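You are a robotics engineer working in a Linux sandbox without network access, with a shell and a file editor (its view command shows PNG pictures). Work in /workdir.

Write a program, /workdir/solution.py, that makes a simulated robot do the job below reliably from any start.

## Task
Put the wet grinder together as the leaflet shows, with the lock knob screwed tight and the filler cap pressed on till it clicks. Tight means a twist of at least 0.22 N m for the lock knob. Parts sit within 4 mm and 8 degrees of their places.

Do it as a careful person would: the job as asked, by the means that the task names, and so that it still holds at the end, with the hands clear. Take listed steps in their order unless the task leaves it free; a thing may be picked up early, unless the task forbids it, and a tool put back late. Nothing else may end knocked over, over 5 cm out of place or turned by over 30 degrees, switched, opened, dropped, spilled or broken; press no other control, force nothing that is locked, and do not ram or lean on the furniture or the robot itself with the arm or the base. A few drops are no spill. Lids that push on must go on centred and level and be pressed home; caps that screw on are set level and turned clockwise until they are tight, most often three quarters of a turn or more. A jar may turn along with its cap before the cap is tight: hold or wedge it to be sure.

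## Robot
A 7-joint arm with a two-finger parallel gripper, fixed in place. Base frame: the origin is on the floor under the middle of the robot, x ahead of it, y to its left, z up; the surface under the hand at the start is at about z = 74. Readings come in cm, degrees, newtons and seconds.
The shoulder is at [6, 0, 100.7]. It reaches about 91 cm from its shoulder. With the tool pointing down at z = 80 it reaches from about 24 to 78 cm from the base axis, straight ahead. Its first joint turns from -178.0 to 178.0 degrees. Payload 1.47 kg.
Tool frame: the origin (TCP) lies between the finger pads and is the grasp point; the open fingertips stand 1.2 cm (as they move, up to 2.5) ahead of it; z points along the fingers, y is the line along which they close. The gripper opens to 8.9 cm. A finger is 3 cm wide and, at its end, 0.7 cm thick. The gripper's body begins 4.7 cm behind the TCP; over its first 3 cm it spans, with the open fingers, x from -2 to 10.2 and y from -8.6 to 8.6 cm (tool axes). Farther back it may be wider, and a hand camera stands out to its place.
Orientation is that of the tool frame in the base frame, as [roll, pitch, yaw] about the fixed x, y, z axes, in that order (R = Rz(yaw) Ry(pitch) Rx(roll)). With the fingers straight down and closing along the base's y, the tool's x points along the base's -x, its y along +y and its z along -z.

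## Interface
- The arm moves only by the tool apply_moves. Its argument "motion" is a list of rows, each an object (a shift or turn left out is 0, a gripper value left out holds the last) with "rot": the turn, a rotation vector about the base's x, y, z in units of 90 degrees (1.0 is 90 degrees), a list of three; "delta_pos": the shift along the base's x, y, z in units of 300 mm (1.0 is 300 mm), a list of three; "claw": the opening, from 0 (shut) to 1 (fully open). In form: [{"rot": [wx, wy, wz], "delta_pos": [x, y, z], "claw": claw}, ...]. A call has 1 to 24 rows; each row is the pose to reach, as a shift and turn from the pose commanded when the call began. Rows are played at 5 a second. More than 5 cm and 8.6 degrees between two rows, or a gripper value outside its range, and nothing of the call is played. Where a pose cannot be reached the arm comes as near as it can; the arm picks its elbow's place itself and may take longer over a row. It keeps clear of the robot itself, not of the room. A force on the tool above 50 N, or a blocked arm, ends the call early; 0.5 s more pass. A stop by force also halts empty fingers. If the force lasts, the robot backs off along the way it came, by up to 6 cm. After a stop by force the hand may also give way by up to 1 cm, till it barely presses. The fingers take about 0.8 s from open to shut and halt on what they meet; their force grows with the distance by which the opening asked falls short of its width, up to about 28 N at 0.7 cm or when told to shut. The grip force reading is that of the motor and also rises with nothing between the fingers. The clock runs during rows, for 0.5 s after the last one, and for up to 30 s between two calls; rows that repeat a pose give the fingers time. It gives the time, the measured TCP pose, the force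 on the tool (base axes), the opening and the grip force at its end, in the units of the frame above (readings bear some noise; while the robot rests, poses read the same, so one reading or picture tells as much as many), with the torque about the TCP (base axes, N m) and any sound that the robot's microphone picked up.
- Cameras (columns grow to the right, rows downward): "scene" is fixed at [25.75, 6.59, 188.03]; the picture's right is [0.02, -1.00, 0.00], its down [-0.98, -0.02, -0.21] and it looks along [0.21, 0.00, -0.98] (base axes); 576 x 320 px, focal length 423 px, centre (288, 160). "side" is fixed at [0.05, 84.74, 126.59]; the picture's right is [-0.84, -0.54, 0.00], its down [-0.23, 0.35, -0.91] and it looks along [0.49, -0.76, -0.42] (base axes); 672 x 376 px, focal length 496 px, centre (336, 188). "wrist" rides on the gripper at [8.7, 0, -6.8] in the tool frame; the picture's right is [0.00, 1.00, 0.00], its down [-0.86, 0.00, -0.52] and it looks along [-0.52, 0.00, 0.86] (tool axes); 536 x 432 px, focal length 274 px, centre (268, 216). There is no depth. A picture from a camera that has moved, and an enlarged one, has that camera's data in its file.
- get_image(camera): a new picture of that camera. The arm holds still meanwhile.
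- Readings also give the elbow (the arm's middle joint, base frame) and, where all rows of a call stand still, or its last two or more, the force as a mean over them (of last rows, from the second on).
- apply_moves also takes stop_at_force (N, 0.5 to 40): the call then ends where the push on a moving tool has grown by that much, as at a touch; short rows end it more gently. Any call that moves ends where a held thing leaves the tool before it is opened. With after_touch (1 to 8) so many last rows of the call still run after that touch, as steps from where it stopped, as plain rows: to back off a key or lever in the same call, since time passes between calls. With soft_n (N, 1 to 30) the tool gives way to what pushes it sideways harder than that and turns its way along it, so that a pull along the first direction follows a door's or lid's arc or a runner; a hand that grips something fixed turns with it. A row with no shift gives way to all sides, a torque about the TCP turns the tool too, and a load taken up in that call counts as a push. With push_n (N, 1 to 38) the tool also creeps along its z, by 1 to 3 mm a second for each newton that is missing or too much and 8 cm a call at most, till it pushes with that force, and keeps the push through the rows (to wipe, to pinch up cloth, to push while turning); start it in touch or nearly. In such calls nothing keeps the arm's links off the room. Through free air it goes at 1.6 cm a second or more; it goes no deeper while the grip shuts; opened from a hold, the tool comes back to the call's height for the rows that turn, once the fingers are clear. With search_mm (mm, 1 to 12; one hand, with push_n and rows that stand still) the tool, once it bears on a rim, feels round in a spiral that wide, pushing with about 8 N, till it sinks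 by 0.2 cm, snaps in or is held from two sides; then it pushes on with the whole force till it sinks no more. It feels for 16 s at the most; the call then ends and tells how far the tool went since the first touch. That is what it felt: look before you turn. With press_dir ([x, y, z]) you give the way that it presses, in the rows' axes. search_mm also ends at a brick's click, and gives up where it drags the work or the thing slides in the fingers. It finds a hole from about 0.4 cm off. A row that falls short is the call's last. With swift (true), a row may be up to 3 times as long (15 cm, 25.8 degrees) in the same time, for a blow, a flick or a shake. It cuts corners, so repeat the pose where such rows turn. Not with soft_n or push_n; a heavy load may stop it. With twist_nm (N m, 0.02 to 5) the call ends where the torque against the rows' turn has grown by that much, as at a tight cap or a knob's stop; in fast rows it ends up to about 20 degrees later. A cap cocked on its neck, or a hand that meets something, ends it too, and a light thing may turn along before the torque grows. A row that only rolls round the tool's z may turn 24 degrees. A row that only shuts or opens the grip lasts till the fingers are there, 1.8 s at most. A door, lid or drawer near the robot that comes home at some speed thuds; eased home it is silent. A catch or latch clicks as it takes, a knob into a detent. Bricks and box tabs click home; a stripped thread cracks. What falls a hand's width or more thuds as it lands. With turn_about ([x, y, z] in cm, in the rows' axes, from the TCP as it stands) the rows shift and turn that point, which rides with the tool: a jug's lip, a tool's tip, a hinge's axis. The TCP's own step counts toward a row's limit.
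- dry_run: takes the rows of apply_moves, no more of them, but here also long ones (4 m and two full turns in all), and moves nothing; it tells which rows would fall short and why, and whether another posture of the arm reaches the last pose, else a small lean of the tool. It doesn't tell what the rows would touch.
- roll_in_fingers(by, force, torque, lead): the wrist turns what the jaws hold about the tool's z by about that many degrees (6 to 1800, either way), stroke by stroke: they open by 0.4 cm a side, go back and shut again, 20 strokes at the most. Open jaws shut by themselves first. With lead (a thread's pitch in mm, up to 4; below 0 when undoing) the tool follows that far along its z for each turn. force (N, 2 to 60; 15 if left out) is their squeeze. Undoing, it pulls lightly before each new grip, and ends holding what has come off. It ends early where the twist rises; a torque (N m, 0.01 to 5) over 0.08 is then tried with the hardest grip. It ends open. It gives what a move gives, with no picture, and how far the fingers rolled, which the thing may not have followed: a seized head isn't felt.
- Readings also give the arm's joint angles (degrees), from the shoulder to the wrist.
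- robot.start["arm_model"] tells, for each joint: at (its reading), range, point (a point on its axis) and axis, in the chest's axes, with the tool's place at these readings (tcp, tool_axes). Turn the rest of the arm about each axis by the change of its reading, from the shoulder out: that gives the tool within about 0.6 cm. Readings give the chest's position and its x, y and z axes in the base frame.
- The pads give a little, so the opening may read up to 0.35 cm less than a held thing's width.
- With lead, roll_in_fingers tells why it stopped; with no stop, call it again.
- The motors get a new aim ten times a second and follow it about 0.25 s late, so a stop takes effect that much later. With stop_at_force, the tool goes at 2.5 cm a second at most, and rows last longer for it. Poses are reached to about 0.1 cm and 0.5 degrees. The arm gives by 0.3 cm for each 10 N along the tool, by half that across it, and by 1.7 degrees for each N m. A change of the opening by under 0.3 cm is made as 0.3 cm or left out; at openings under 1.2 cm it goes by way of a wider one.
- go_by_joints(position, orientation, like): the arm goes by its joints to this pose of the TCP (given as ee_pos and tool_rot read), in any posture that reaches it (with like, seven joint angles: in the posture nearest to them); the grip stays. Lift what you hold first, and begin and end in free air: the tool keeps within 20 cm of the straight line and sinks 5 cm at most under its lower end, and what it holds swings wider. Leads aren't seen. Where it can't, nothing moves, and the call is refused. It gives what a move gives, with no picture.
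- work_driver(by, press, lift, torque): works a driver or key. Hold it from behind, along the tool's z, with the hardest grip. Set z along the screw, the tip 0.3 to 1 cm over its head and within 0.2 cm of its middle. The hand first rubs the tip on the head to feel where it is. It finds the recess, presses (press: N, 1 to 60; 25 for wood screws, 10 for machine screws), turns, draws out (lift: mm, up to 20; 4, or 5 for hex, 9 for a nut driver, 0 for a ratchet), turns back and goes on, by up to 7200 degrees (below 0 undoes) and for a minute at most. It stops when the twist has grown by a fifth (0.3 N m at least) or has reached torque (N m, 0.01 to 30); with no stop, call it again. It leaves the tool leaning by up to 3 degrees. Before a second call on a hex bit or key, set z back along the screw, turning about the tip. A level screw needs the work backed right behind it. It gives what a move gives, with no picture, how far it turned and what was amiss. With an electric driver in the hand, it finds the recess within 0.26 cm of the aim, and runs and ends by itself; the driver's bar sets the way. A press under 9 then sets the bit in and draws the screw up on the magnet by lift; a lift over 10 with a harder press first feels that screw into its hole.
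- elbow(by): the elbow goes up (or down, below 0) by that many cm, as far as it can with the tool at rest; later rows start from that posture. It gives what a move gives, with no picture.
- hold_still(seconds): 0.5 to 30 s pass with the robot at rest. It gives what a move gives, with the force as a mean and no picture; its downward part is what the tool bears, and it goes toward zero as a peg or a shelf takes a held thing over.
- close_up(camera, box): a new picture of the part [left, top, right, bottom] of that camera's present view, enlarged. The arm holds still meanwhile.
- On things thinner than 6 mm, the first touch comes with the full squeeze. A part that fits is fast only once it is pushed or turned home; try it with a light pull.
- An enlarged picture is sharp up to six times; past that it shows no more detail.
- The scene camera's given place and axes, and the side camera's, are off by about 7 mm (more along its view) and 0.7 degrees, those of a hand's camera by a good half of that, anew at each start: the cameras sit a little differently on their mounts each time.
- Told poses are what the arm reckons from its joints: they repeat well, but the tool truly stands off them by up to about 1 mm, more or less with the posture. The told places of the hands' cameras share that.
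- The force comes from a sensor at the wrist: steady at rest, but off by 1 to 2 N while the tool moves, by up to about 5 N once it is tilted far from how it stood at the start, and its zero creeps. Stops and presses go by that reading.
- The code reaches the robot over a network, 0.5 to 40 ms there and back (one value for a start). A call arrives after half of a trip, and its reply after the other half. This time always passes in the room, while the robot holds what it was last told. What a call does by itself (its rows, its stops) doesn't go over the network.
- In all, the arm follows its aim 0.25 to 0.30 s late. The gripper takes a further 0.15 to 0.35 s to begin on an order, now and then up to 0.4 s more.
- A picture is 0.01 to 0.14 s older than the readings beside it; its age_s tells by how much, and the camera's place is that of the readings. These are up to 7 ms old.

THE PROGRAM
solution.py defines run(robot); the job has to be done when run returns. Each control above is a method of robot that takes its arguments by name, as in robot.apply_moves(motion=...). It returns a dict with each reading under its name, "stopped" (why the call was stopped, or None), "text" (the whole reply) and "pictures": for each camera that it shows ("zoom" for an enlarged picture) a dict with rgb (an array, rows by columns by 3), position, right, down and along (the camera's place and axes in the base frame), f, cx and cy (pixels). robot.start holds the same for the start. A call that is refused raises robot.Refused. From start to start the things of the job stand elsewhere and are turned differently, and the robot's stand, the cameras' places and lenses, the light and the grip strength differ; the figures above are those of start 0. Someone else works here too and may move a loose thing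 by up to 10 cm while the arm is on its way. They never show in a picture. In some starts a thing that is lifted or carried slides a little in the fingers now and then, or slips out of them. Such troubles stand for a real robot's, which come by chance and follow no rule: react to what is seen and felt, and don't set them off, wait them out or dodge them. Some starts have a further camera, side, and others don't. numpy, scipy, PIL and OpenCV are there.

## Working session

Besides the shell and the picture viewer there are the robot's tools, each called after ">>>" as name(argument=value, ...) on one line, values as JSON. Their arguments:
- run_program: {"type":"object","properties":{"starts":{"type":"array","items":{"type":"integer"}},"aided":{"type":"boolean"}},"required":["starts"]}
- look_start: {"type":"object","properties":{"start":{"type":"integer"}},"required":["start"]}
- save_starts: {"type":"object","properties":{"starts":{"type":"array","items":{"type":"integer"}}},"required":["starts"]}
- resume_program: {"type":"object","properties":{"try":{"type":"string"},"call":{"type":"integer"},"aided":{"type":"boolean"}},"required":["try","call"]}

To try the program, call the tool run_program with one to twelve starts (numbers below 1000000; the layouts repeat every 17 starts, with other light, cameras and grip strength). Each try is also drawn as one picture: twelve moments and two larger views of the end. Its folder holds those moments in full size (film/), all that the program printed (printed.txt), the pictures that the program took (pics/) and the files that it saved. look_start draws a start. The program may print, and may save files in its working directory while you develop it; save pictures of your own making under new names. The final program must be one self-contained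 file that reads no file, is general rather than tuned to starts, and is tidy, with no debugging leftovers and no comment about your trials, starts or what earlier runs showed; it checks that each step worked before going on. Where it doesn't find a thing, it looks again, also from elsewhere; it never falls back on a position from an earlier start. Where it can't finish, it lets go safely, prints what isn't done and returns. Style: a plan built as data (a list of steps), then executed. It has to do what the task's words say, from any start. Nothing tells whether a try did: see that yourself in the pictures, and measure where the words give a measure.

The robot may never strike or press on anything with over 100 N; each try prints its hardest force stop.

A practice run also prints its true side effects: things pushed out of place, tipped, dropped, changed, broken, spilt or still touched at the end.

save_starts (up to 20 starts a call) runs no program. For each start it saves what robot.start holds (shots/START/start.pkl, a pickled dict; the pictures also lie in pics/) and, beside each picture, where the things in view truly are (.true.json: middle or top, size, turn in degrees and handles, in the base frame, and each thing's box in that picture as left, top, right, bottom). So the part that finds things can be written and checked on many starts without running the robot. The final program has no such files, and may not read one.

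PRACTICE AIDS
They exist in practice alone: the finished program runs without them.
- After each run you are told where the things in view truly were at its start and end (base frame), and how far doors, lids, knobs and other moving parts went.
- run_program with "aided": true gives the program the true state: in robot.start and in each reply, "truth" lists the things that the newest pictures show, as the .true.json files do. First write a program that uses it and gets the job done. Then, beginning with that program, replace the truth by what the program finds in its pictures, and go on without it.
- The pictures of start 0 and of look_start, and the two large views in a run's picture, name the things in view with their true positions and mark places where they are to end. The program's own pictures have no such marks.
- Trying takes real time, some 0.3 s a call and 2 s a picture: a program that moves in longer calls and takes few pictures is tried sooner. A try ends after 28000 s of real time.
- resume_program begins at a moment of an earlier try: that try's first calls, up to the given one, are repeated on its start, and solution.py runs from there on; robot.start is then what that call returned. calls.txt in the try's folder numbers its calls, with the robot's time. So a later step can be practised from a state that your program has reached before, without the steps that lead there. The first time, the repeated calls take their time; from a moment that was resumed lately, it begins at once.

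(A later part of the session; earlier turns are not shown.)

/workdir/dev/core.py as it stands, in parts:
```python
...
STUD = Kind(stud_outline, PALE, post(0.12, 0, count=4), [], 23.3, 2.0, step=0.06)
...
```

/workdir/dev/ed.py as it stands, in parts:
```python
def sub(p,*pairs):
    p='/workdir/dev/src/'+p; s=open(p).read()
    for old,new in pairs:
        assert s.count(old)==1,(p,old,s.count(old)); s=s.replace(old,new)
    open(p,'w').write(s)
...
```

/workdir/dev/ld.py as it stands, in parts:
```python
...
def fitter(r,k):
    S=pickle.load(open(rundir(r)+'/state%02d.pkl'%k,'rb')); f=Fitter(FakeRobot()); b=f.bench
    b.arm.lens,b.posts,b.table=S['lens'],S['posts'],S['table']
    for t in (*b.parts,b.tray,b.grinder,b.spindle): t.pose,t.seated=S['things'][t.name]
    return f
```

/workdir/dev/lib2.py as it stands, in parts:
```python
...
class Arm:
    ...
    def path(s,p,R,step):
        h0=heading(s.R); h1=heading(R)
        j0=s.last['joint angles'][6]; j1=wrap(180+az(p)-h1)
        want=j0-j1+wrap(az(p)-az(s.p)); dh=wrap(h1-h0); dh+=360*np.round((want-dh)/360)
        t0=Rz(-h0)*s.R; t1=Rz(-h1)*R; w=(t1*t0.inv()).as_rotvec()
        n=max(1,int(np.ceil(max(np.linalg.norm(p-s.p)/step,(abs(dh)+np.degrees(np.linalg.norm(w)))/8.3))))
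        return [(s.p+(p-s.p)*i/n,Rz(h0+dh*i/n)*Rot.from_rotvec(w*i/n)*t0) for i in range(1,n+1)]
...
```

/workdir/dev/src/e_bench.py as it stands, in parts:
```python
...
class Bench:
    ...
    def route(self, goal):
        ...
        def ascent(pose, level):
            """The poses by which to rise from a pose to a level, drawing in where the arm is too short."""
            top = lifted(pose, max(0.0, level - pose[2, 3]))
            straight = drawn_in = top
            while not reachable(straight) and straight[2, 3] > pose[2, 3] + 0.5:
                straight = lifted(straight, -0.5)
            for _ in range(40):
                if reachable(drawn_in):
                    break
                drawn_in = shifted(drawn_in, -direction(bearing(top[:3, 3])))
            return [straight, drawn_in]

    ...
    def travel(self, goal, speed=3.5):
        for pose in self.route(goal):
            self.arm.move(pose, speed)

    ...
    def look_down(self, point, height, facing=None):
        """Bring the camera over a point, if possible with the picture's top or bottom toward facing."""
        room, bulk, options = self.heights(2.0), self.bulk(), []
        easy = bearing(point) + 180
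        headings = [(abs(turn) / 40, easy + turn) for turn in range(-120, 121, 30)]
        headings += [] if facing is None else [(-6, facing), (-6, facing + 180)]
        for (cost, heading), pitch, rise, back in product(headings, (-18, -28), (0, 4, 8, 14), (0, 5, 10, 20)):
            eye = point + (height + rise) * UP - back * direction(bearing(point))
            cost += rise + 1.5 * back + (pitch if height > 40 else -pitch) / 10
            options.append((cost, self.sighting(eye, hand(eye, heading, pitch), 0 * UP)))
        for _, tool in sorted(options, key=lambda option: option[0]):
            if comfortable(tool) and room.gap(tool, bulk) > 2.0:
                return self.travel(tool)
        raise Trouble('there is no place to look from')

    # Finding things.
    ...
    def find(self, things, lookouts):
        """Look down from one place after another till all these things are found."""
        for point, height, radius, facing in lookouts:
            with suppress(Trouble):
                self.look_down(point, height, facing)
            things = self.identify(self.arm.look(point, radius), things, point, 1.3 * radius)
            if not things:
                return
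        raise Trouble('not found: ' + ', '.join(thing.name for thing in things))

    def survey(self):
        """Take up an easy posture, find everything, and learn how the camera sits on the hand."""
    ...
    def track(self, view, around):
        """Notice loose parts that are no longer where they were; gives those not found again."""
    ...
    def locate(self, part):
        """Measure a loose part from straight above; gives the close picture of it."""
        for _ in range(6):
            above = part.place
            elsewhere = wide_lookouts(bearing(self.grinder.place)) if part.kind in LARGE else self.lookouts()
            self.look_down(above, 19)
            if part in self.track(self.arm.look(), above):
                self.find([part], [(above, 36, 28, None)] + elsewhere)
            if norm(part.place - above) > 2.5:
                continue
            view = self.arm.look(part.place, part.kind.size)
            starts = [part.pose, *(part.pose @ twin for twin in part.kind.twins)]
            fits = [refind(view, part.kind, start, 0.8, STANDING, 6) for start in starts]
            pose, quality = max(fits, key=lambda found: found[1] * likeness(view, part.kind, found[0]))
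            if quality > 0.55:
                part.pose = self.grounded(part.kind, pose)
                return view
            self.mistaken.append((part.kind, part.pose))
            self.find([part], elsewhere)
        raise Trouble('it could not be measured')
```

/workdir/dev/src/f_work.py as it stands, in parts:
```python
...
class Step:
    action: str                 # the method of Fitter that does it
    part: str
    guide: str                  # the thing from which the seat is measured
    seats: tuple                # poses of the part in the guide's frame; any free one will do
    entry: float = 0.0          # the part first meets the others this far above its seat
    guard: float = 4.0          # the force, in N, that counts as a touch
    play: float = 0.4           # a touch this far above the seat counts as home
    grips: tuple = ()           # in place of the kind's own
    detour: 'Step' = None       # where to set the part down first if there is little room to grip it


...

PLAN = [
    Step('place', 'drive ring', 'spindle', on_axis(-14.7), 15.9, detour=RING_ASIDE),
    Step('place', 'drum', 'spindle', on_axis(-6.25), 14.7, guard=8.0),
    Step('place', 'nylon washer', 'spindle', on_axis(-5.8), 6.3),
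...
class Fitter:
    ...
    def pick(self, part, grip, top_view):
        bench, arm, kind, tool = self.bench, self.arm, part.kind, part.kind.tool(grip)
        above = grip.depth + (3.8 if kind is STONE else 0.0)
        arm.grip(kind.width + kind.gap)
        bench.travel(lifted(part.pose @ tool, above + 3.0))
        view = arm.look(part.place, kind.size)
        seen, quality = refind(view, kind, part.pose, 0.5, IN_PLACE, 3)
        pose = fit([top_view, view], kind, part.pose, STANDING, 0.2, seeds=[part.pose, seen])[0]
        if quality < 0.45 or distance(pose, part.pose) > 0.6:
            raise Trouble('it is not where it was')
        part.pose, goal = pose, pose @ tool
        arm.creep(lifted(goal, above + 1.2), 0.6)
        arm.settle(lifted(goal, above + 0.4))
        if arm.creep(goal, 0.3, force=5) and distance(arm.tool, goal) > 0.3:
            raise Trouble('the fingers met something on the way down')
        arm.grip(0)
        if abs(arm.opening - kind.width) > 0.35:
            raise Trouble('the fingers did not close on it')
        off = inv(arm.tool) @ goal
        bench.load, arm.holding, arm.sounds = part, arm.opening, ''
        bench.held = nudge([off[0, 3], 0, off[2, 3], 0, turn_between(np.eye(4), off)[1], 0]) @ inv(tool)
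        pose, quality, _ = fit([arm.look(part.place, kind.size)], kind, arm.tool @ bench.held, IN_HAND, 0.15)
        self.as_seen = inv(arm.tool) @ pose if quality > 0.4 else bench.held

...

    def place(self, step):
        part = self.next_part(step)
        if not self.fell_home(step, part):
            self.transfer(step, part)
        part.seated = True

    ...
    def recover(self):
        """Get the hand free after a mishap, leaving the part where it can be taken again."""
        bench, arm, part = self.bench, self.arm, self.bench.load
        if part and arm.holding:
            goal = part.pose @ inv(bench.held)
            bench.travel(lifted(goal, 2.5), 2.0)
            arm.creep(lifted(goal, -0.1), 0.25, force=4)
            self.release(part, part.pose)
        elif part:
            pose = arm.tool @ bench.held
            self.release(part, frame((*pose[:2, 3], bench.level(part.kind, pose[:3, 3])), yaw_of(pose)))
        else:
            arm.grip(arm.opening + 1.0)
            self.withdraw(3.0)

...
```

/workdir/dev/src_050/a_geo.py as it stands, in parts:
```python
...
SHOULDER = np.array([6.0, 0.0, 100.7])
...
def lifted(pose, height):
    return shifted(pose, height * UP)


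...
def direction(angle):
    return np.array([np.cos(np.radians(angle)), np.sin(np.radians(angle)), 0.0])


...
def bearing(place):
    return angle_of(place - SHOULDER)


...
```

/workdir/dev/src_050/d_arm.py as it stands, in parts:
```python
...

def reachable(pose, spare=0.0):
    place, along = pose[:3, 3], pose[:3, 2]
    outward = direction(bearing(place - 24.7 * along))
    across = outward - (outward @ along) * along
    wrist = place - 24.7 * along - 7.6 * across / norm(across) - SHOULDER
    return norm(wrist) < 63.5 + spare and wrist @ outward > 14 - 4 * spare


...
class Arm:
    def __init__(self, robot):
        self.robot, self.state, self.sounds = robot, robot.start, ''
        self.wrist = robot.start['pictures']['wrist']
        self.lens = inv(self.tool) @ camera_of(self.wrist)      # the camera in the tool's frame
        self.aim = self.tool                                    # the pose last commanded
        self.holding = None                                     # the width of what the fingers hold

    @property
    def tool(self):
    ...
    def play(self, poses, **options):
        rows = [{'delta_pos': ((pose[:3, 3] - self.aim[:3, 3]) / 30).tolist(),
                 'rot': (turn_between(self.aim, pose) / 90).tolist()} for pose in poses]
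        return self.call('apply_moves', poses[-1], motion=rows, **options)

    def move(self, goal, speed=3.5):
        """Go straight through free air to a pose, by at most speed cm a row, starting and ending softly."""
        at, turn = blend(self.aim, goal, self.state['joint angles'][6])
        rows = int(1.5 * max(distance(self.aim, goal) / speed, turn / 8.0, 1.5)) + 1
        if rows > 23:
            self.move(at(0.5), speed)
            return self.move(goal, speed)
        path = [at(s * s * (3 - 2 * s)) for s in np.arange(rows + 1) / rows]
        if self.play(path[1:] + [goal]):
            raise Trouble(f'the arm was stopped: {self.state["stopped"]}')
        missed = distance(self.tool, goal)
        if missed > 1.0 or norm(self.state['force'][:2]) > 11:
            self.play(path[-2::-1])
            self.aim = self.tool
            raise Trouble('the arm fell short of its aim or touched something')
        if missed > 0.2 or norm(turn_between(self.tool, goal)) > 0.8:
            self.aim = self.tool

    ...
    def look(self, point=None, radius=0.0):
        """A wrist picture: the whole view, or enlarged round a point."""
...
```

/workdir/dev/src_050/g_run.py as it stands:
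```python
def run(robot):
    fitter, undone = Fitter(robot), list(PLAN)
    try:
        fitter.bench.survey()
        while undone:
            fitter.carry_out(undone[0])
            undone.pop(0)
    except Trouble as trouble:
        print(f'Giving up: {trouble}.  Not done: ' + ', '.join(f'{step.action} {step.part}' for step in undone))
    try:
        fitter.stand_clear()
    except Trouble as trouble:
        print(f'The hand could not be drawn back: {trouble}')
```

```bash
cd /workdir/dev; cat src/a_geo.py src/b_shapes.py
```

```text
"""Put the wet grinder together as its leaflet shows.

Every part is found with the wrist camera by fitting its outline, picked with a grip that is
checked against a height map of the table, lowered onto its seat under a force guard and
looked at again once it is released.  Lengths are in cm, angles in degrees; a pose is a 4x4 matrix.
"""
from contextlib import suppress
from dataclasses import dataclass
from itertools import product
from typing import Callable, Optional

import cv2
import numpy as np
from numpy.linalg import inv, norm
from scipy.spatial.transform import Rotation

TABLE = 74.0
SHOULDER = np.array([6.0, 0.0, 100.7])
FULL_OPENING = 8.89
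UP = np.array([0.0, 0.0, 1.0])


class Trouble(Exception):
    """Something did not work out; the step may be tried again."""


# ---------------------------------------------------------------- poses

def rigid(place, rotation):
    pose = np.eye(4)
    pose[:3, :3], pose[:3, 3] = rotation.as_matrix(), place
    return pose


def frame(place=(0, 0, 0), yaw=0.0, pitch=0.0, roll=0.0):
    return rigid(place, Rotation.from_euler('xyz', [roll, pitch, yaw], degrees=True))


def nudge(change):
    """The pose given by a shift and a rotation vector."""
    return rigid(change[:3], Rotation.from_rotvec(np.radians(change[3:6])))


def turn_between(start, goal):
    return np.degrees(Rotation.from_matrix(goal[:3, :3] @ start[:3, :3].T).as_rotvec())


def mapped(pose, points):
    return np.asarray(points, float) @ pose[:3, :3].T + pose[:3, 3]


def shifted(pose, shift):
    return frame(shift) @ pose


def lifted(pose, height):
    return shifted(pose, height * UP)


def swung(pose, pivot, turn):
    """The pose after a rotation (as a vector) about a point."""
    return nudge([*pivot, *turn]) @ shifted(pose, -np.asarray(pivot))


def wrap(angle):
    return (angle + 180.0) % 360.0 - 180.0


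def direction(angle):
    return np.array([np.cos(np.radians(angle)), np.sin(np.radians(angle)), 0.0])


def angle_of(vector):
    return np.degrees(np.arctan2(vector[1], vector[0]))


def yaw_of(pose):
    return wrap(angle_of(pose[:, 1]) - 90.0)


def bearing(place):
    return angle_of(place - SHOULDER)


def distance(pose, other):
    return norm(pose[:3, 3] - other[:3, 3])


def apart(pose, other):
    """The distance as seen from above."""
    return norm(pose[:2, 3] - other[:2, 3])


def hand(place, heading, pitch=0.0):
    """A tool pose with the fingers down.  The camera looks toward heading; pitch lowers it."""
    return frame(place, heading, 180.0 - pitch)


def fingertip(opening):
    """How far the fingertips stand ahead of the TCP."""
    return np.sqrt(5.5 ** 2 - (opening / 2 - 0.9) ** 2) - 3.0


# ---------------------------------------------------------------- shapes
# An outline is an array of points with their tangents, as seen from an eye in the thing's frame.

def arc(radius, z, count=36, span=(0, 360), lobes=0.0):
    a = np.radians(span[0] + (span[1] - span[0]) * (np.arange(count) + 0.5) / count)
    outward, along = np.c_[np.cos(a), np.sin(a), 0 * a], np.c_[-np.sin(a), np.cos(a), 0 * a]
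    r = (radius + lobes * np.cos(6 * a))[:, None]
    return np.c_[r * outward + z * UP, r * along - 6 * lobes * np.sin(6 * a)[:, None] * outward]


def stroke(start, end, count=5, inset=0.15):
    start, run = np.array(start, float), np.subtract(end, start)
    share = np.linspace(inset, 1 - inset, count)[:, None]
    return np.c_[start + share * run, np.tile(run, (count, 1))]


def rectangle(half_x, half_y, z, middle=(0, 0), count=5, inset=0.18):
    corners = [(middle[0] + i * half_x, middle[1] + j * half_y, z)
               for i, j in ((1, 1), (-1, 1), (-1, -1), (1, -1))]
    return np.vstack([stroke(corners[k - 1], corners[k], count, inset) for k in range(4)])


def near_side(radius, eye, share=1.0):
    """The span of angles of an upright cylinder that an eye sees."""
    half = share * np.degrees(np.arccos(min(1.0, radius / max(norm(eye[:2]), 1e-6))))
    return angle_of(eye) - half, angle_of(eye) + half


def flanks(radius, top, bottom, eye, count=3, foot=0):
    """The sides of an upright cylinder, and the near arc of its foot, where the eye sees them."""
    if norm(eye[:2]) < radius + 0.15 * abs(eye[2]):
        return np.zeros((0, 6))
    span = near_side(radius, eye)
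    sides = [stroke(radius * direction(a) + top * UP, radius * direction(a) + bottom * UP, count)
             for a in span]
    return np.vstack(sides + [arc(radius, bottom, foot, span)] if foot else sides)


def ring_outline(eye):
    return np.vstack([arc(2.66, 0), arc(1.11, 0, 18), flanks(2.67, 0, -1.2, eye, 2, 10)])


def drum_outline(eye):
    return np.vstack([arc(1.327, 0, 24), arc(0.908, 0, 24), arc(10.1, 2.4, 24)])


def washer_outline(eye):
    return np.vstack([arc(1.373, 0), arc(0.889, 0, 24)])


def holder_outline(eye):
    pegs = [rectangle(0.387, 0.387, -1.347, (x, 0), 2, 0.3) for x in (-3.6, 3.6)]
    prongs = [rectangle(0.2, 0.244, -1.9, (x, y), 1, 0.5) for x in (-1.094, 1.094) for y in (-3.25, 3.25)]
    return np.vstack([rectangle(1.636, 1.636, 0, count=7), arc(0.642, 0, 10), *pegs, *prongs])


def barrel(radius, low, high, eye, count):
    """The silhouette of an upright cylinder, and the whole rim of an end that is well in view."""
    left, right = near_side(radius, eye)
    edges = [stroke(radius * direction(a) + low * UP, radius * direction(a) + high * UP, int(2.5 * (high - low)) + 1)
             for a in (left, right)]
    for end, beyond in ((low, low - eye[2]), (high, eye[2] - high)):
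        if beyond > 0:
            edges.append(arc(radius - 0.06, end, count, (right, left + 360)))
        if not 0 < beyond < 0.3 * norm(eye[:2]):
            edges.append(arc(radius - 0.07, end, count, near_side(radius, eye, 0.85)))
    return edges


def stone_outline(eye):
    """The axle lies along x, with the button toward -x."""
    eye = eye[[1, 2, 0]]
    edges = barrel(3.8, -2.0, 2.0, eye, 16)
    if eye[2] < 0.38 * norm(eye[:2]) - 3.3:
        edges += barrel(0.9, -3.55, -3.0, eye, 8)
    return np.vstack(edges)[:, [2, 0, 1, 5, 3, 4]]


def wiper_outline(eye):
    """The origin is the top of the sleeve; the blade lies along x."""
    edges = [stroke((0.8, y, -0.1), (5.6, y, -0.1), 8) for y in (-0.233, 0.233)]
    edges += [rectangle(0.74, 0.74, 0, count=4), rectangle(0.469, 0.469, 0, count=3),
              stroke((5.58, -0.15, -0.1), (5.58, 0.15, -0.1), 6)]
    if eye[0] < -4:
        edges += [stroke((-0.74, -0.74, -4.3), (-0.74, 0.74, -4.3), 10)]
    if eye[0] > 7:
        edges += [stroke((5.58, y, -0.1), (5.58, y, -6.6), 5) for y in (-0.233, 0.233)]
        edges += [stroke((5.58, -0.15, z), (5.58, 0.15, z), 4) for z in (-0.1, -6.6)]
    return np.vstack(edges)


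def plate_outline(eye):
    return np.vstack([arc(2.841, -1.189), arc(1.141, 0, 24), arc(0.449, 0, 18)])


def spring_outline(eye):
    """From above, both sides of the top turn; from the side, only the silhouette, as all turns look alike."""
    def wire(turn, side):
        across = np.cross(turn[:, 3:], eye - turn[:, :3])
        return np.c_[turn[:, :3] + side * 0.14 * across / norm(across, axis=1, keepdims=True), turn[:, 3:]]
    sides, (left, right) = flanks(0.86, -0.3, -1.6, eye, 5), near_side(0.86, eye)
    if not len(sides):
        return np.vstack([wire(arc(0.72, -0.24, 24), side) for side in (1, -1)])
    return np.vstack([sides, wire(arc(0.72, -0.24, 14, (right, left + 360)), 1),
                      wire(arc(0.72, -1.6, 12, (left, right)), 1)])


def knob_outline(eye):
    return np.vstack([arc(1.9, -0.17, 42, lobes=0.075), arc(1.71, 0, 36, lobes=0.065),
                      flanks(1.9, -0.3, -2.2, eye, 2, 10)])


def lid_outline(eye):
    return np.vstack([arc(2.5, 0), arc(2.187, 0), arc(10.6, -7.0, 24)])


def cap_outline(eye):
    return np.vstack([arc(2.8, -0.1, 48), flanks(2.81, -0.2, -1.4, eye, 2, 14)])


def tray_outline(eye):
    return rectangle(20.92, 9.92, 1.2, count=14, inset=0.1)


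def grinder_outline(eye):
    """The origin is on the table under the spindle; the motor lies toward x."""
    sides = [stroke((-9.5, y, z), (19, y, z), 16, 0) for y in (-11.03, 11.03) for z in [6.7 if eye[1] / y < 1 else 1]]
    return np.vstack([*sides, stroke((-10.9, -11, 6.7), (-10.9, 11, 6.7), 12), arc(0.85, 17, 10),
                      stroke((20.2, -8, 13), (20.2, 8, 13), 10), stroke((12.3, -8, 7.4), (12.3, 8, 7.4), 12)])


def stud_outline(eye):
    """The origin is the tip of the spindle."""
    return np.vstack([arc(0.3, 0, 24), flanks(0.4, -0.3, -2.5, eye, 5)])


def post(radius, top, bottom=None, count=24):
    ends = (top,) if bottom is None else (top, bottom)
    return np.vstack([arc(radius, z, count)[:, :3] for z in ends])


def block(xs, ys, zs, spacing=1.0):
    """Points on the faces of a box."""
    axes = [np.linspace(a, b, int(abs(b - a) / spacing) + 2) for a, b in (xs, ys, zs)]
    points = np.stack(np.meshgrid(*axes), -1).reshape(-1, 3)
    return points[((points == points.min(0)) | (points == points.max(0))).any(1)]


def wall(inner, outer, top, bottom, count=36):
    rims = np.stack([arc(r, z, count)[:, :3] for r in (inner, outer) for z in (top, bottom)], 1)
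    return [np.vstack([rims[k - 1], rims[k]]) for k in range(count)]


def hue_between(low, high, least_saturation):
    return lambda hue, saturation, value: ((hue - low) % 360 < (high - low) % 360) & (saturation > least_saturation)


def neutral(low, high, most_saturation=0.42):
    """Greys, with the value given relative to the picture's median."""
    return lambda hue, saturation, value: (saturation < most_saturation) & (value > low) & (value < high)


@dataclass(frozen=True)
class Grip:
    """The fingertips reach depth below the origin, which lies offset toward the camera on the pads."""
    depth: float
    pitch: float = 0.0
    offset: float = 0.0
    heading: float = 0.0
    roll: float = 0.0


@dataclass(frozen=True, eq=False)
class Kind:
    outline: Callable
    colour: Callable
    face: np.ndarray            # points that show the colour
    solids: list                # convex point sets that enclose it
    height: float               # of the origin above what it stands on
    size: float                 # the radius of a close picture
    period: float = 0.0         # it looks the same after this turn; 0 if it is round
    width: float = 0.0          # between the fingers
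    gap: float = 1.2            # the fingers open by this much more
    grips: tuple = ()
    step: float = 0.2           # of the grid on which it is sought
    twins: tuple = ()           # poses, in its own frame, that are easily mistaken for it
    perch: float = 0.0          # it stands this much lower when it is off its peg
    least: float = 0.2          # the merit below which a match is taken for chance
    swings: bool = False        # its weight hangs beside the grip

    def tool(self, grip):
        """The pose of the tool in the part's frame."""
        tips = frame(roll=grip.roll) @ hand(-grip.depth * UP, grip.heading, grip.pitch)
        return tips @ frame((-grip.offset, 0, -fingertip(self.width)))

    def alike(self):
        """The turns that leave it looking the same."""
        return [frame(yaw=a) for a in np.arange(0, 360, self.period or 6)]


def leaning(depth, low_corner):
    """Upright and leaning grips whose lowest finger corner stays above the depth low_corner."""
    grips = [Grip(depth)]
    for pitch in (-10, -20, -30, 15):
        dip = 0.75 * np.sin(np.radians(abs(pitch)))
        grips.append(Grip(min(depth, low_corner - dip), pitch, 0.8 * np.sign(pitch)))
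    return tuple(grips)


RED, ORANGE, TEAL = hue_between(335, 14, 0.35), hue_between(8, 35, 0.62), hue_between(150, 205, 0.3)
DARK, GREY, PALE = neutral(0.0, 1.0), neutral(0.25, 1.8, 0.35), neutral(0.85, 9.0)

RING = Kind(ring_outline, DARK, post(1.9, 0, count=8), [post(2.7, 0, -1.2)], 1.2, 3.6, width=5.3, gap=0.7,
            grips=(Grip(0.8, 39, 1.15),))
DRUM = Kind(drum_outline, PALE, post(1.12, 0, count=8),
            [post(1.1, 0), post(9.8, -6.5), *wall(10.0, 10.25, 2.4, -8.4), *(post(r, -8.4) for r in (2, 4.5, 7))],
            8.4, 2.6, width=2.7, gap=1.5, grips=(Grip(4.14, -27, -0.08),), step=0.25, least=0.38)
WASHER = Kind(washer_outline, PALE, post(1.13, 0, count=8), [post(1.38, 0, -0.5)], 1.3, 2.3, width=2.77,
              grips=leaning(0.6, 0.9) + (Grip(0.38),), perch=0.8, least=0.3)
HOLDER = Kind(holder_outline, PALE, post(1.15, 0, count=8),
              [block((-1.64, 1.64), (-1.64, 1.64), (0, -5.9)), post(1.92, -0.9), block((-4, 4), (-0.45, 0.45), (-1.35, -5.9)),
               block((-1.35, 1.35), (-3.5, 3.5), (-1.9, -5.9))], 5.9, 4.8, 180, width=3.84, gap=0.9,
              grips=(Grip(1.6),))
STONE = Kind(stone_outline, GREY, np.vstack([arc(3.8, end, 6, (30, 150)) for end in (-1.6, 0, 1.6)])[:, [2, 0, 1]],
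             [post(3.8, 2.1, -2.2)[:, [2, 0, 1]], post(0.9, -2.2, -3.55, 8)[:, [2, 0, 1]]], 3.85, 5.4, 360,
             width=7.58, gap=0.6, step=0.3, twins=(frame(yaw=180),), least=0.14, swings=True,
             grips=tuple(Grip(*way, roll) for way in ((0.8, 0, -0.8, 0), (0.6, 0, 0.8, 180)) for roll in (-6, 6)))
WIPER = Kind(wiper_outline, ORANGE, post(0.62, 0, count=8),
             [block((-0.74, 0.74), (-0.74, 0.74), (0, -4.3)), block((0.7, 5.6), (-0.25, 0.25), (0, -6.6))],
             6.6, 6.0, 360, width=1.48, gap=1.1, step=0.15, swings=True,
             twins=tuple(frame(yaw=a) for a in (90, 180, 270)),
             grips=(Grip(2.3, 0, 0.6, 0), Grip(2.3, 0, -0.6, 180), Grip(2.0, -15, 0.4, 0), Grip(2.0, -15, -0.6, 180)))
PLATE = Kind(plate_outline, PALE, post(2.0, -1.19, count=8), [post(1.15, 0), post(2.85, -1.19, -1.7)], 1.7, 3.8,
             width=2.33, grips=leaning(0.95, 1.0))
SPRING = Kind(spring_outline, neutral(0.5, 9.0), post(0.75, -0.1, count=8), [post(0.9, 0, -1.8)], 1.8, 2.2,
              width=1.8, grips=leaning(1.3, 1.55), step=0.12)
KNOB = Kind(knob_outline, DARK, post(1.0, 0, count=8), [post(1.98, 0, -2.3)], 2.3, 3.0, 60, width=3.8, gap=1.4,
            grips=leaning(1.3, 1.9))
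LID = Kind(lid_outline, neutral(0.9, 9.0, 0.5), post(2.35, 0, count=8),
           [post(2.5, 0), post(5.5, -1.5), post(8.0, -2.5), post(10.75, -4.0, -7.8, 48)], 7.8, 3.8, width=5.04,
           grips=leaning(1.1, 1.35), step=0.25, least=0.25)
CAP = Kind(cap_outline, RED, post(1.8, 0, count=8), [post(2.82, 0, -1.4)], 1.4, 3.8, width=5.62,
           grips=leaning(1.0, 1.22))
TRAY = Kind(tray_outline, TEAL, post(7.0, 0.4, count=12),
            [block((-21, 21), (y, y * 0.9), (0, 1.3), 50) for y in (-10, 10)]
            + [block((x, x * 0.95), (-10, 10), (0, 1.3), 50) for x in (-21, 21)], 0.0, 24.0, 180, step=0.8)
GRINDER = Kind(grinder_outline, RED, block((-8, 18), (-8, 8), (7.4, 7.4), 9),
               [block((-11.2, 21), (-11.2, 11.2), (0, 7.4), 50), block((12, 20.8), (-8.8, 8.8), (0, 15), 50),
                post(0.85, 18.3), post(0.4, 23.3)], 0.0, 24.0, 360, step=0.8, twins=(frame((9.8, 0, 0), 180),))
STUD = Kind(stud_outline, PALE, post(0.12, 0, count=4), [], 23.3, 2.0, step=0.06)

TRAY_FLOOR = block((-21, 21), (-10, 10), (0, 0.4), 50)
WIPER_POST = block((-0.8, 0.8), (-0.8, 0.8), (0, 5.4))
LEAFLET = [block((21 + z / 1.9, 48), (-34, 24), (0, z + 2), 99) for z in range(0, 28, 2)]   # in the tray's frame
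```

```bash
cd /workdir/dev; cat src/c_vision.py; cat build.py dbg.py resume.py lg.sh sm.py
```

```text
# ---------------------------------------------------------------- seeing

def camera_of(picture):
    axes = np.array([picture['right'], picture['down'], picture['along']], float).T
    return rigid(picture['position'], Rotation.from_matrix(axes))


class View:
    """A picture with the pose of its camera and, for the wrist camera, of the fingers."""

    def __init__(self, picture, camera, tool=None, opening=0.0):
        self.rgb = picture['rgb'].astype(np.float32)
        self.smooth = cv2.GaussianBlur(self.rgb, (0, 0), 1.0)
        self.size = np.array(self.rgb.shape[1::-1])
        self.focal, self.middle = picture['f'], np.array([picture['cx'], picture['cy']]) - 0.5
        self.camera, self.tool, self.opening = camera, tool, opening

    def project(self, points, camera=None):
        local = mapped(inv(self.camera if camera is None else camera), points)
        return self.middle + self.focal * local[..., :2] / np.maximum(local[..., 2:], 0.1)

    def scale(self, point):
        """Pixels per cm at a point."""
        return self.focal / max(mapped(inv(self.camera), point)[2], 1.0)

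    def inside(self, pixels):
        return ((pixels > 3) & (pixels < self.size - 4)).all(-1)

    def shows(self, points):
        """Which points lie in the picture and are not behind a finger."""
        shown = self.inside(self.project(points))
        if self.tool is not None:
            eye, points = (mapped(inv(self.tool), p) for p in (self.camera[:3, 3], points))
            for x in (1.55, 0.5, -0.5, -1.55):
                share = (eye[0] - x) / np.maximum(eye[0] - points[:, 0], 1e-6)
                crossing = eye + share[:, None] * (points - eye)
                beside, behind = abs(crossing[:, 1]) - self.opening / 2, fingertip(self.opening) - crossing[:, 2]
                shown &= ~((share < 1) & (behind > 0) & (beside > 0.08) & (beside < np.maximum(1.4, behind - 1.5)))
        return shown

    def outline(self, kind, pose):
        return kind.outline(mapped(inv(pose), self.camera[:3, 3]))

    def trace(self, points, tangents):
        """Pixels of points on an outline, and the unit normals there."""
        pixels = self.project(points)
        along = self.project(points + 1e-3 * tangents) - pixels
        along /= norm(along, axis=-1, keepdims=True) + 1e-12
        return pixels, along[..., ::-1] * (-1, 1)

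    def sample(self, image, pixels):
        column, row = np.moveaxis(np.clip(np.rint(pixels), 0, self.size - 1).astype(int), -1, 0)
        return image[row, column] * self.inside(pixels)

    def mask(self, colour, spread):
        hue, saturation, value = cv2.split(cv2.cvtColor(self.smooth / 255, cv2.COLOR_RGB2HSV))
        mask = colour(hue, saturation, value / np.median(value)).astype(np.uint8)
        return cv2.dilate(mask, np.ones((2 * int(spread + 0.5) + 1,) * 2, np.uint8))

    def edge_field(self, blur):
        """Each pixel's edge normal at twice its angle, as a complex number that nears 1 at strong edges."""
        image = cv2.GaussianBlur(self.rgb, (0, 0), blur)
        slope = cv2.Sobel(image, cv2.CV_32F, 1, 0) + 1j * cv2.Sobel(image, cv2.CV_32F, 0, 1)
        field = (slope ** 2).sum(2) * (blur * 2.5 / 8) ** 2
        contrast = np.sqrt(abs(field)) + 1e-6
        return field / contrast / (contrast + 25.0)

    def match(self, kind, pose, reach):
        """The outline's points in view, the edges found near them, their normals, and which were found."""
        outline = self.outline(kind, pose)
        outline = outline[self.shows(mapped(pose, outline[:, :3]))]
        pixels, normals = self.trace(mapped(pose, outline[:, :3]), outline[:, 3:] @ pose[:3, :3].T)
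        if not len(pixels):
            return outline[:, :3], pixels, normals, np.zeros(0, bool)
        span = max(reach * self.scale(pose[:3, 3]), 1.5)
        offsets = np.arange(-span - 1.5, span + 1.6, 0.5)
        probes = pixels[:, None] + offsets[:, None] * normals[:, None]
        along = (normals[:, ::-1] * (1, -1))[:, None]
        profile = np.mean([cv2.remap(self.smooth, (probes + k * along).astype(np.float32), None, cv2.INTER_LINEAR,
                                     borderMode=cv2.BORDER_REPLICATE) for k in (-3, -1.5, 0, 1.5, 3)], 0)
        slope = norm(profile[:, 2:] - profile[:, :-2], axis=2)
        before, here, after, offsets = slope[:, :-2], slope[:, 1:-1], slope[:, 2:], offsets[2:-2]
        merit = ((here >= after) & (here > before)) * here * np.exp(-(offsets / span) ** 2)
        best = np.arange(len(merit)), merit.argmax(1)
        offset = offsets[best[1]] + 0.25 * (before - after)[best] / np.minimum((before - 2 * here + after)[best], -1e-6)
        return outline[:, :3], pixels + offset[:, None] * normals, normals, merit[best] > 2.0


def search(view, kind, turns, places, step, coloured=False, count=1):
    """The (score, pose) pairs, among these turns and places, where the kind's outline best meets edges."""
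    def colour_share(turn, places):
        if not coloured:
            return np.ones(len(places))
        return view.sample(mask, view.project(places[:, None] + mapped(turn, kind.face))).mean(1)

    places = places[view.shows(places)]
    if not len(places):
        return []
    middle = np.median(places, 0)
    blur = 0.5 * step * view.scale(middle)
    field, mask = view.edge_field(max(blur, 0.7)), coloured and view.mask(kind.colour, blur)
    places = places[colour_share(turns[0], places) > 0.55]
    scores, found = np.zeros((len(turns), len(places))), []
    tiles = np.rint((places - middle)[:, :2] / max(8.0, kind.size)) @ (1, 1000)
    for tile, (row, turn) in product(np.unique(tiles), enumerate(turns)):
        near = places[tiles == tile]
        outline = view.outline(kind, shifted(turn, near.mean(0)))
        pixels, normals = view.trace(near[:, None] + mapped(turn, outline[:, :3]), mapped(turn, outline[:, 3:]))
        agreement = (view.sample(field, pixels) * (normals[..., 0] - 1j * normals[..., 1]) ** 2).real.sum(1)
        shown = np.maximum(view.inside(pixels).sum(1), 0.7 * len(outline))
        scores[row, tiles == tile] = agreement / shown * colour_share(turn, near) ** 2
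    while len(found) < count and scores.max(initial=0) > 0:
        turn, place = np.unravel_index(scores.argmax(), scores.shape)
        found.append((scores[turn, place], shifted(turns[turn], places[place])))
        scores[:, norm(places - places[place], axis=1) < 0.6 * kind.size] = 0
    return found


def fit(views, kind, pose, slack, reach=0.2, mount_slack=(0,) * 6, seeds=None):
    """Move the pose, and the camera's mount if allowed, till the outline lies on the edges in all views.

    The slacks tell how far each of three shifts and three turns is expected to be off; seeds tell where
    each view alone shows the thing.  Gives the pose, the share of the outline that met an edge in the
    worst view, and the change of the mount.
    """
    slack = np.r_[slack, mount_slack].astype(float)
    basis, change = np.diag(slack)[slack > 0], np.zeros((slack > 0).sum())

    def state(change):
        return pose @ nudge((change @ basis)[:6]), nudge((change @ basis)[6:])

    def misses(change):
        thing, mount = state(change)
        return [((view.project(mapped(thing, points), view.camera @ mount) - edges) * normals).sum(1)
                / view.scale(thing[:3, 3]) for view, (points, edges, normals, _) in zip(views, matches)]

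    for span in (reach, 0.6 * reach, max(0.35 * reach, 0.05), max(0.2 * reach, 0.04)):
        thing, mount = state(change)
        seeds = seeds or [view.camera @ inv(view.camera @ mount) @ thing for view in views]
        matches, seeds = [view.match(kind, seed, span) for view, seed in zip(views, seeds)], None
        found = np.concatenate([match[3] for match in matches])
        for _ in range(3):
            miss = np.concatenate(misses(change))
            slope = np.array([np.concatenate(misses(change + 1e-3 * e)) - miss for e in np.eye(len(change))]) / 1e-3
            weight = found / (1 + (3 * miss / span) ** 2) / 0.05 ** 2
            change -= np.linalg.solve(slope * weight @ slope.T + np.eye(len(change)), slope @ (weight * miss) + change)
    thing, mount = state(change)
    shares = [((abs(miss) < max(0.035, 1 / view.scale(thing[:3, 3]))) & match[3]).sum() / max(len(miss), 20)
              for view, match, miss in zip(views, matches, misses(change))]
    return thing, min(shares), mount


def likeness(view, kind, pose, coloured=False):
    """How well a view's edges run along the outline of a thing at this pose, from 0 to 1."""
    place = pose[:3, 3]
    found = search(view, kind, [shifted(pose, -place)], place[None], 0.05, coloured)
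    return found[0][0] if found else 0.0


def grid(middle, span, step, axes=np.eye(3)[:2]):
    ticks = np.arange(-int(span / step), int(span / step) + 1) * step
    return middle + np.stack(np.meshgrid(ticks, ticks), -1).reshape(-1, 2) @ axes


def refind(view, kind, pose, span, slack, yaw_span=0.0):
    """Look for a thing close to where it is expected; gives its pose and the quality of the fit."""
    step = max(span / 12, 0.06)
    turn = shifted(pose, -pose[:3, 3])
    turns = [frame(yaw=a) @ turn for a in (np.arange(-yaw_span, yaw_span + 1, 3.0) if kind.period else [0])]
    for _, start in search(view, kind, turns, grid(pose[:3, 3], span, step), step):
        return fit([view], kind, start, slack, 1.5 * step + 0.05)[:2]
    return pose, 0.0


import sys,glob
src=''.join(open(f).read() for f in sorted(glob.glob('/workdir/dev/src/?_*.py')))
src=src.rstrip('\n')+'\n'
open('/workdir/dev/core.py','w').write(src)
for extra in sys.argv[1:]: src+='\n\n'+open('/workdir/dev/'+extra).read()
open('/workdir/solution.py','w').write(src)
import pickle, time, traceback
np.set_printoptions(precision=2, suppress=True, linewidth=220)
LOG=open('log.txt','w',buffering=1); COUNT=[0]; TRUTH={}
def log(*a): print(*a,file=LOG)
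_vinit=View.__init__
def _init(self,picture,mount,tool=None,opening=0.0):
    _vinit(self,picture,mount,tool,opening); COUNT[0]+=1; self.id=COUNT[0]
    d={k:v for k,v in picture.items() if k!='rgb'}; d['jpg']=cv2.imencode('.jpg',picture['rgb'],[1,95])[1]
    pickle.dump((d,mount,tool,opening),open('v%03d.pkl'%self.id,'wb'))
View.__init__=_init
NAMES={id(v):k for k,v in list(globals().items()) if isinstance(v,Kind)}
_lk=likeness
def likeness(view,kind,pose,coloured=False):
    r=_lk(view,kind,pose,coloured); LK[0]=r; return r
LK=[0]
FITS=open('fits.pkl','wb')
def show(p): return '%s y%.1f t%.1f'%(p[:3,3],yaw_of(p),np.degrees(np.arccos(min(1,abs(p[2,2])))))
_fit=fit
def fit(views,kind,pose,*a,**k):
    r=_fit(views,kind,pose,*a,**k); n=NAMES.get(id(kind),'?')
    log('   fit',n,[v.id for v in views],show(r[0]),'d',(r[0]-pose)[:3,3],'q%.2f'%r[1])
    pickle.dump((n,[v.id for v in views],pose,r),FITS); FITS.flush()
    return r
_call=Arm.call; NCALL=[0]
def call(self,control,aim=None,**k):
    NCALL[0]+=1
    try: return _call(self,control,aim,**k)
    finally:
        r=self.state; extra=[l for l in r['text'].split('\n') if not l.startswith(('time_s','ee_pos','tool_rot','force:','moment','width','grasp_f','joint','elbow','chest'))]
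        log('  ',r['time_s'],control[:5],len(k.get('motion',[])),{a:b for a,b in k.items() if a not in('motion','like','position','orientation')} or '',r['ee_pos'],r['tool_rot'],'F',r['force'],'M',r['moment'],'w',r['width'],r['grasp_force'],'J',np.round(r['joint angles']).astype(int)[[2,4,6]],' '.join(extra)[:200])
Arm.call=call
def traced(cls,name):
    f=getattr(cls,name)
    def g(self,*a,**k):
        log('>',name,*[getattr(x,'part',None) or getattr(x,'name','') for x in a if isinstance(x,(Step,Thing))],'calls',NCALL[0],'views',COUNT[0])
        h0=self.bench.held if name=='check_hold' else None
        try: r=f(self,*a,**k)
        except Trouble as e: log('!',name,e,'lk %.2f'%LK[0]); raise
        if name=='sits': log('  SEEN',r,'lk %.2f'%LK[0])
        if name=='choose': log('  chose',round(r[0],2),yaw_of(r[1]).round(),r[2],yaw_of(r[3]).round())
        if name=='check_hold' and self.bench.held is not h0: log('  SLIDE',self.bench.load.name,(self.bench.held-h0)[:3,3],turn_between(h0,self.bench.held))
        if name=='pick':
            b=self.bench
            log('  HELD',b.load.name,name,b.held[:3,3],'seen-held',None if self.as_seen is None else ((self.as_seen-b.held)[:3,3],turn_between(b.held,self.as_seen)))
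        if name=='see_held' and r is not None and len(a)>1: log('  SLIDE',self.bench.load.name,(r-a[0])[:3,3],turn_between(a[0],r))
        if name=='calibrate': log('  mount',self.arm.lens[:3,3],self.spindle.place)
        return r
    setattr(cls,name,g)
_carry=Fitter.carry_out
def carry_out(self,step):
    b=self.bench; k=PLAN.index(step)
    if k<globals().get('_K',0): return
    if k>globals().get('_STOP',99): raise Trouble('stop')
    pickle.dump(dict(things={n:(t.pose,t.seated) for n,t in {**self.things,'tray':b.tray,'grinder':b.grinder}.items()},lens=b.arm.lens,posts=b.posts,table=b.table,extra=getattr(self,'squeeze',None)),open('state%02d.pkl'%k,'wb'))
    log('STEP',k,step.action,step.part,'robot calls',RC[0])
    return _carry(self,step)
Fitter.carry_out=carry_out
RC=[0]
class Counting:
    def __init__(s,r): s._r=r
    def __getattr__(s,n):
        f=getattr(s._r,n)
        if n in('start','Refused'): return f
        def g(**k): RC[0]+=1; return f(**k)
        return g
for n in 'recover transfer choose pick check_hold sight lift straighten lower align tighten press release sits'.split(): traced(Fitter,n)
for n in 'survey calibrate locate find'.split(): traced(Bench,n)
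_run=run
def run(robot):
    try: _run(Counting(robot))
    except Exception: traceback.print_exc(file=LOG); print(traceback.format_exc()[-400:])
import sys,glob,re,subprocess
r,k=sys.argv[1],int(sys.argv[2]); a,_,b=r.partition(':'); d=glob.glob('/workdir/runs/%03d_start%s'%(int(a),b or '*'))[0]
n=int(re.search(r'STEP %d .* robot calls (\d+)'%k,open(d+'/log.txt').read()).group(1))
import os
base=int(open(d+'/base.txt').read()) if os.path.exists(d+'/base.txt') else 0
n+=base
open('/workdir/dev/x_res.py','w').write("""
_S=pickle.load(open('%s/state%02d.pkl','rb')); _K=%d; open('base.txt','w').write('%d')
_ai=Arm.__init__
def ai(self,robot):
    st=dict(robot.start); st['pictures']=robot.get_image(camera='wrist')['pictures']
    if 'ee_pos' not in st: st.update({k:v for k,v in robot.hold_still(seconds=0.5).items() if k!='pictures'})
    robot.start=st; _ai(self,robot)
Arm.__init__=ai
def sv(self):
    self.arm.lens,self.posts,self.table=_S['lens'],[p if len(p)==4 else frame((*p.mean(0)[:2],74)) for p in _S['posts']],_S['table']
    for t in (*self.parts,self.tray,self.grinder,self.spindle): t.pose,t.seated=_S['things'][t.name]
Bench.survey=sv
_STOP=%s
"""%(d,k,k,n,os.environ.get("STOP",99)))
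subprocess.run(['python','/workdir/dev/build.py','dbg.py','x_res.py']+sys.argv[3:])
print(d[9:],n, open(d+'/calls.txt').read().count('\n'))
#!/bin/bash
d=$(ls -d /workdir/runs/$(printf %03d ${1%%:*})_start$([[ $1 == *:* ]] && echo ${1##*:} || echo "*")); 
sed -n "/$2/,/$3/p" $d/log.txt | awk -v all=$4 '/^>/{sec=$2} /^[!S]|SLIDE|HELD|SEEN|chose|^> (recover|align|tighten|press)/{print;next} /^>/{if(all)print;next} /   fit/{if(sec!="locate"&&sec!="find"&&(all||sec!="check_hold"))print;next} {if(all||sec=="lower"||sec=="align"||sec=="press"||/push_n|stopped/||(sec=="pick"&&/mean force/&&$0!~/ 0\.[0-9] J/))print}' | sed -e 's/ mean force: \[[^]]*\]//' -e 's/; the commanded.*//' -e 's/the force on the tool changed by as much as was asked/FORCE/' -e "s/'stop_at_force'/sf/" -e "s/'search_mm.*-1\]//" -e 's/, /,/g' -e 's/ calls.*//' -e 's/apply //' -e 's/array//g' -e 's/ J \[[^]]*\]//' -e 's/  */ /g' | cut -c1-200
import sys,glob,re
for d in sorted(glob.glob('/workdir/runs/%03d_*'%int(sys.argv[1])),key=lambda d:int(d.split('start')[1])):
    t=open(d+'/log.txt').read(); out=[]; g=re.findall(r'w [1-9][\d.]+ (2\d\.\d)',t)
    for sec in t.split('STEP ')[1:]:
        k=sec.split()[0]; s=''
        for m in re.finditer(r'SLIDE [a-z ]+\[([^\]]*)\] \[([^\]]*)\]',sec):
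            v=[float(x) for x in m.group(1).split()]; a=[float(x) for x in m.group(2).split()]
            s+=' s%.1f/%.0f'%(sum(x*x for x in v)**.5,sum(x*x for x in a)**.5)
        s+=' feel'*sec.count('push_n')
        if sec.count('> lower')>1: s+=' lowerx%d'%sec.count('> lower')
        if 'SEEN False' in sec: s+=' UNSEEN'
        if 'thud' in sec: s+=' thud'
        if 'out of reach' in sec: s+=' REACH'
        if sec.count('> find'): s+=' find'
        if sec.split()[1]=='align': s+=' '+'>'.join(re.findall(r'fit HOLDER.* y(-?[\d.]+)',sec))
        if s: out.append(k+':'+s)
    print(d.split('_')[1],'g',g[0] if g else '','|',' ;'.join(out))
```

```bash
cd /workdir/dev; cat ed.py; cat > p1.py <<'EOF'
from ed import *
sub('d_arm.py',
('''def reachable(pose, spare=0.0):
    place, along = pose[:3, 3], pose[:3, 2]
    outward = direction(bearing(place - 24.7 * along))
    across = outward - (outward @ along) * along
    wrist = place - 24.7 * along - 7.6 * across / norm(across) - SHOULDER
    return norm(wrist) < 63.5 + spare and wrist @ outward > 14 - 4 * spare
''','''def stretch(pose):
    """How far the wrist is from the shoulder at a tool pose: in all, and outward."""
    place, along = pose[:3, 3], pose[:3, 2]
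    outward = direction(bearing(place - 24.7 * along))
    across = outward - (outward @ along) * along
    wrist = place - 24.7 * along - 7.6 * across / norm(across) - SHOULDER
    return norm(wrist), wrist @ outward


def reachable(pose, spare=0.0):
    in_all, outward = stretch(pose)
    return in_all < FULL_STRETCH + spare and outward > LEAST_STRETCH - 4 * spare
'''),
('''        self.holding = None                                     # the width of what the fingers hold
''','''        self.holding = None                                     # the width of what the fingers hold
        self.wary = False                                       # things may not be where they are thought to be
'''),
('''        if self.play(path[1:] + [goal]):
''','''        if self.play(path[1:] + [goal], **({'stop_at_force': 12} if self.wary else {})):
'''))
sub('a_geo.py',('FULL_OPENING = 8.89\n','LEAST_STRETCH, FULL_STRETCH = 14.0, 63.5\nFULL_OPENING = 8.89\n'))
sub('e_bench.py',
('''            while not reachable(straight) and straight[2, 3] > pose[2, 3] + 0.5:
                straight = lifted(straight, -0.5)
            for _ in range(40):
                if reachable(drawn_in):
                    break
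''','''            while stretch(straight)[0] > FULL_STRETCH and straight[2, 3] > pose[2, 3] + 0.5:
                straight = lifted(straight, -0.5)
            for _ in range(40):
                if stretch(drawn_in)[0] < FULL_STRETCH:
                    break
'''),
('''            self.look_down(above, 19)
            if part in self.track(self.arm.look(), above):
                self.find([part], [(above, 36, 28, None)] + elsewhere)
''','''            with suppress(Trouble):
                self.look_down(above, 19)
            if part in self.track(self.arm.look(), above):
                self.find([part], [(above, 36, 28, None)] + elsewhere)
'''),
('''                    self.travel(tool)
                    view = arm.look(tip[:3, 3], STUD.size)
''','''                    with suppress(Trouble):
                        self.travel(tool)
                    view = arm.look(tip[:3, 3], STUD.size)
'''))
sub('f_work.py',
('''    part: str
    guide: str                  # the thing from which the seat is measured
    seats: tuple                # poses of the part in the guide's frame; any free one will do
''','''    part: str
    guide: str = ''             # the thing from which the seat is measured
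    seats: tuple = ()           # poses of the part in the guide's frame; any free one will do
'''),
('''PLAN = [
''','''PLAN = [
    Step('survey', 'bench'),
'''),
('''    def place(self, step):
''','''    def survey(self, _):
        self.bench.survey()

    def place(self, step):
'''),
('''        bench.load, arm.holding, arm.sounds = part, arm.opening, ''
''','''        bench.load, arm.holding, arm.sounds, arm.wary = part, arm.opening, '', False
'''),
('''        bench, arm, part = self.bench, self.arm, self.bench.load
        if part and arm.holding:
''','''        bench, arm, part = self.bench, self.arm, self.bench.load
        arm.wary = True
        if part and arm.holding:
'''))
sub('g_run.py',('        fitter.bench.survey()\n',''))
EOF
python p1.py; sed -i 's/k=PLAN.index(step)$/k=PLAN.index(step)-1\n    if k<0: return _carry(self,step)/' dbg.py; grep -n "PLAN.index" -A3 dbg.py; ./lg.sh 50:64 "STEP 1[0-9]" "xxx" 1 | tail -30; tail -5 /workdir/runs/050_start64/printed.txt
```

```text
def sub(p,*pairs):
    p='/workdir/dev/src/'+p; s=open(p).read()
    for old,new in pairs:
        assert s.count(old)==1,(p,old,s.count(old)); s=s.replace(old,new)
    open(p,'w').write(s)
def between(p,a,b,new):
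    p='/workdir/dev/src/'+p; s=open(p).read(); i=s.index(a); j=s.index(b,i) if b else len(s); open(p,'w').write(s[:i]+new+s[j:])
51:    b=self.bench; k=PLAN.index(step)-1
52-    if k<0: return _carry(self,step)
53-    if k<globals().get('_K',0): return
54-    if k>globals().get('_STOP',99): raise Trouble('stop')
place second stone: there is no place to look from
place second stone: there is no place to look from
place second stone: there is no place to look from
place second stone: there is no place to look from
Giving up: could not place the second stone.  Not done: place second stone, place first wiper, place second wiper, place pressure plate, place spring, place lock knob, tighten lock knob, place lid, place filler cap, press filler cap
```

```bash
cd /workdir/dev; python build.py dbg.py; python -c "import core"; cp -r src src_051
```

```text
(no output)
```

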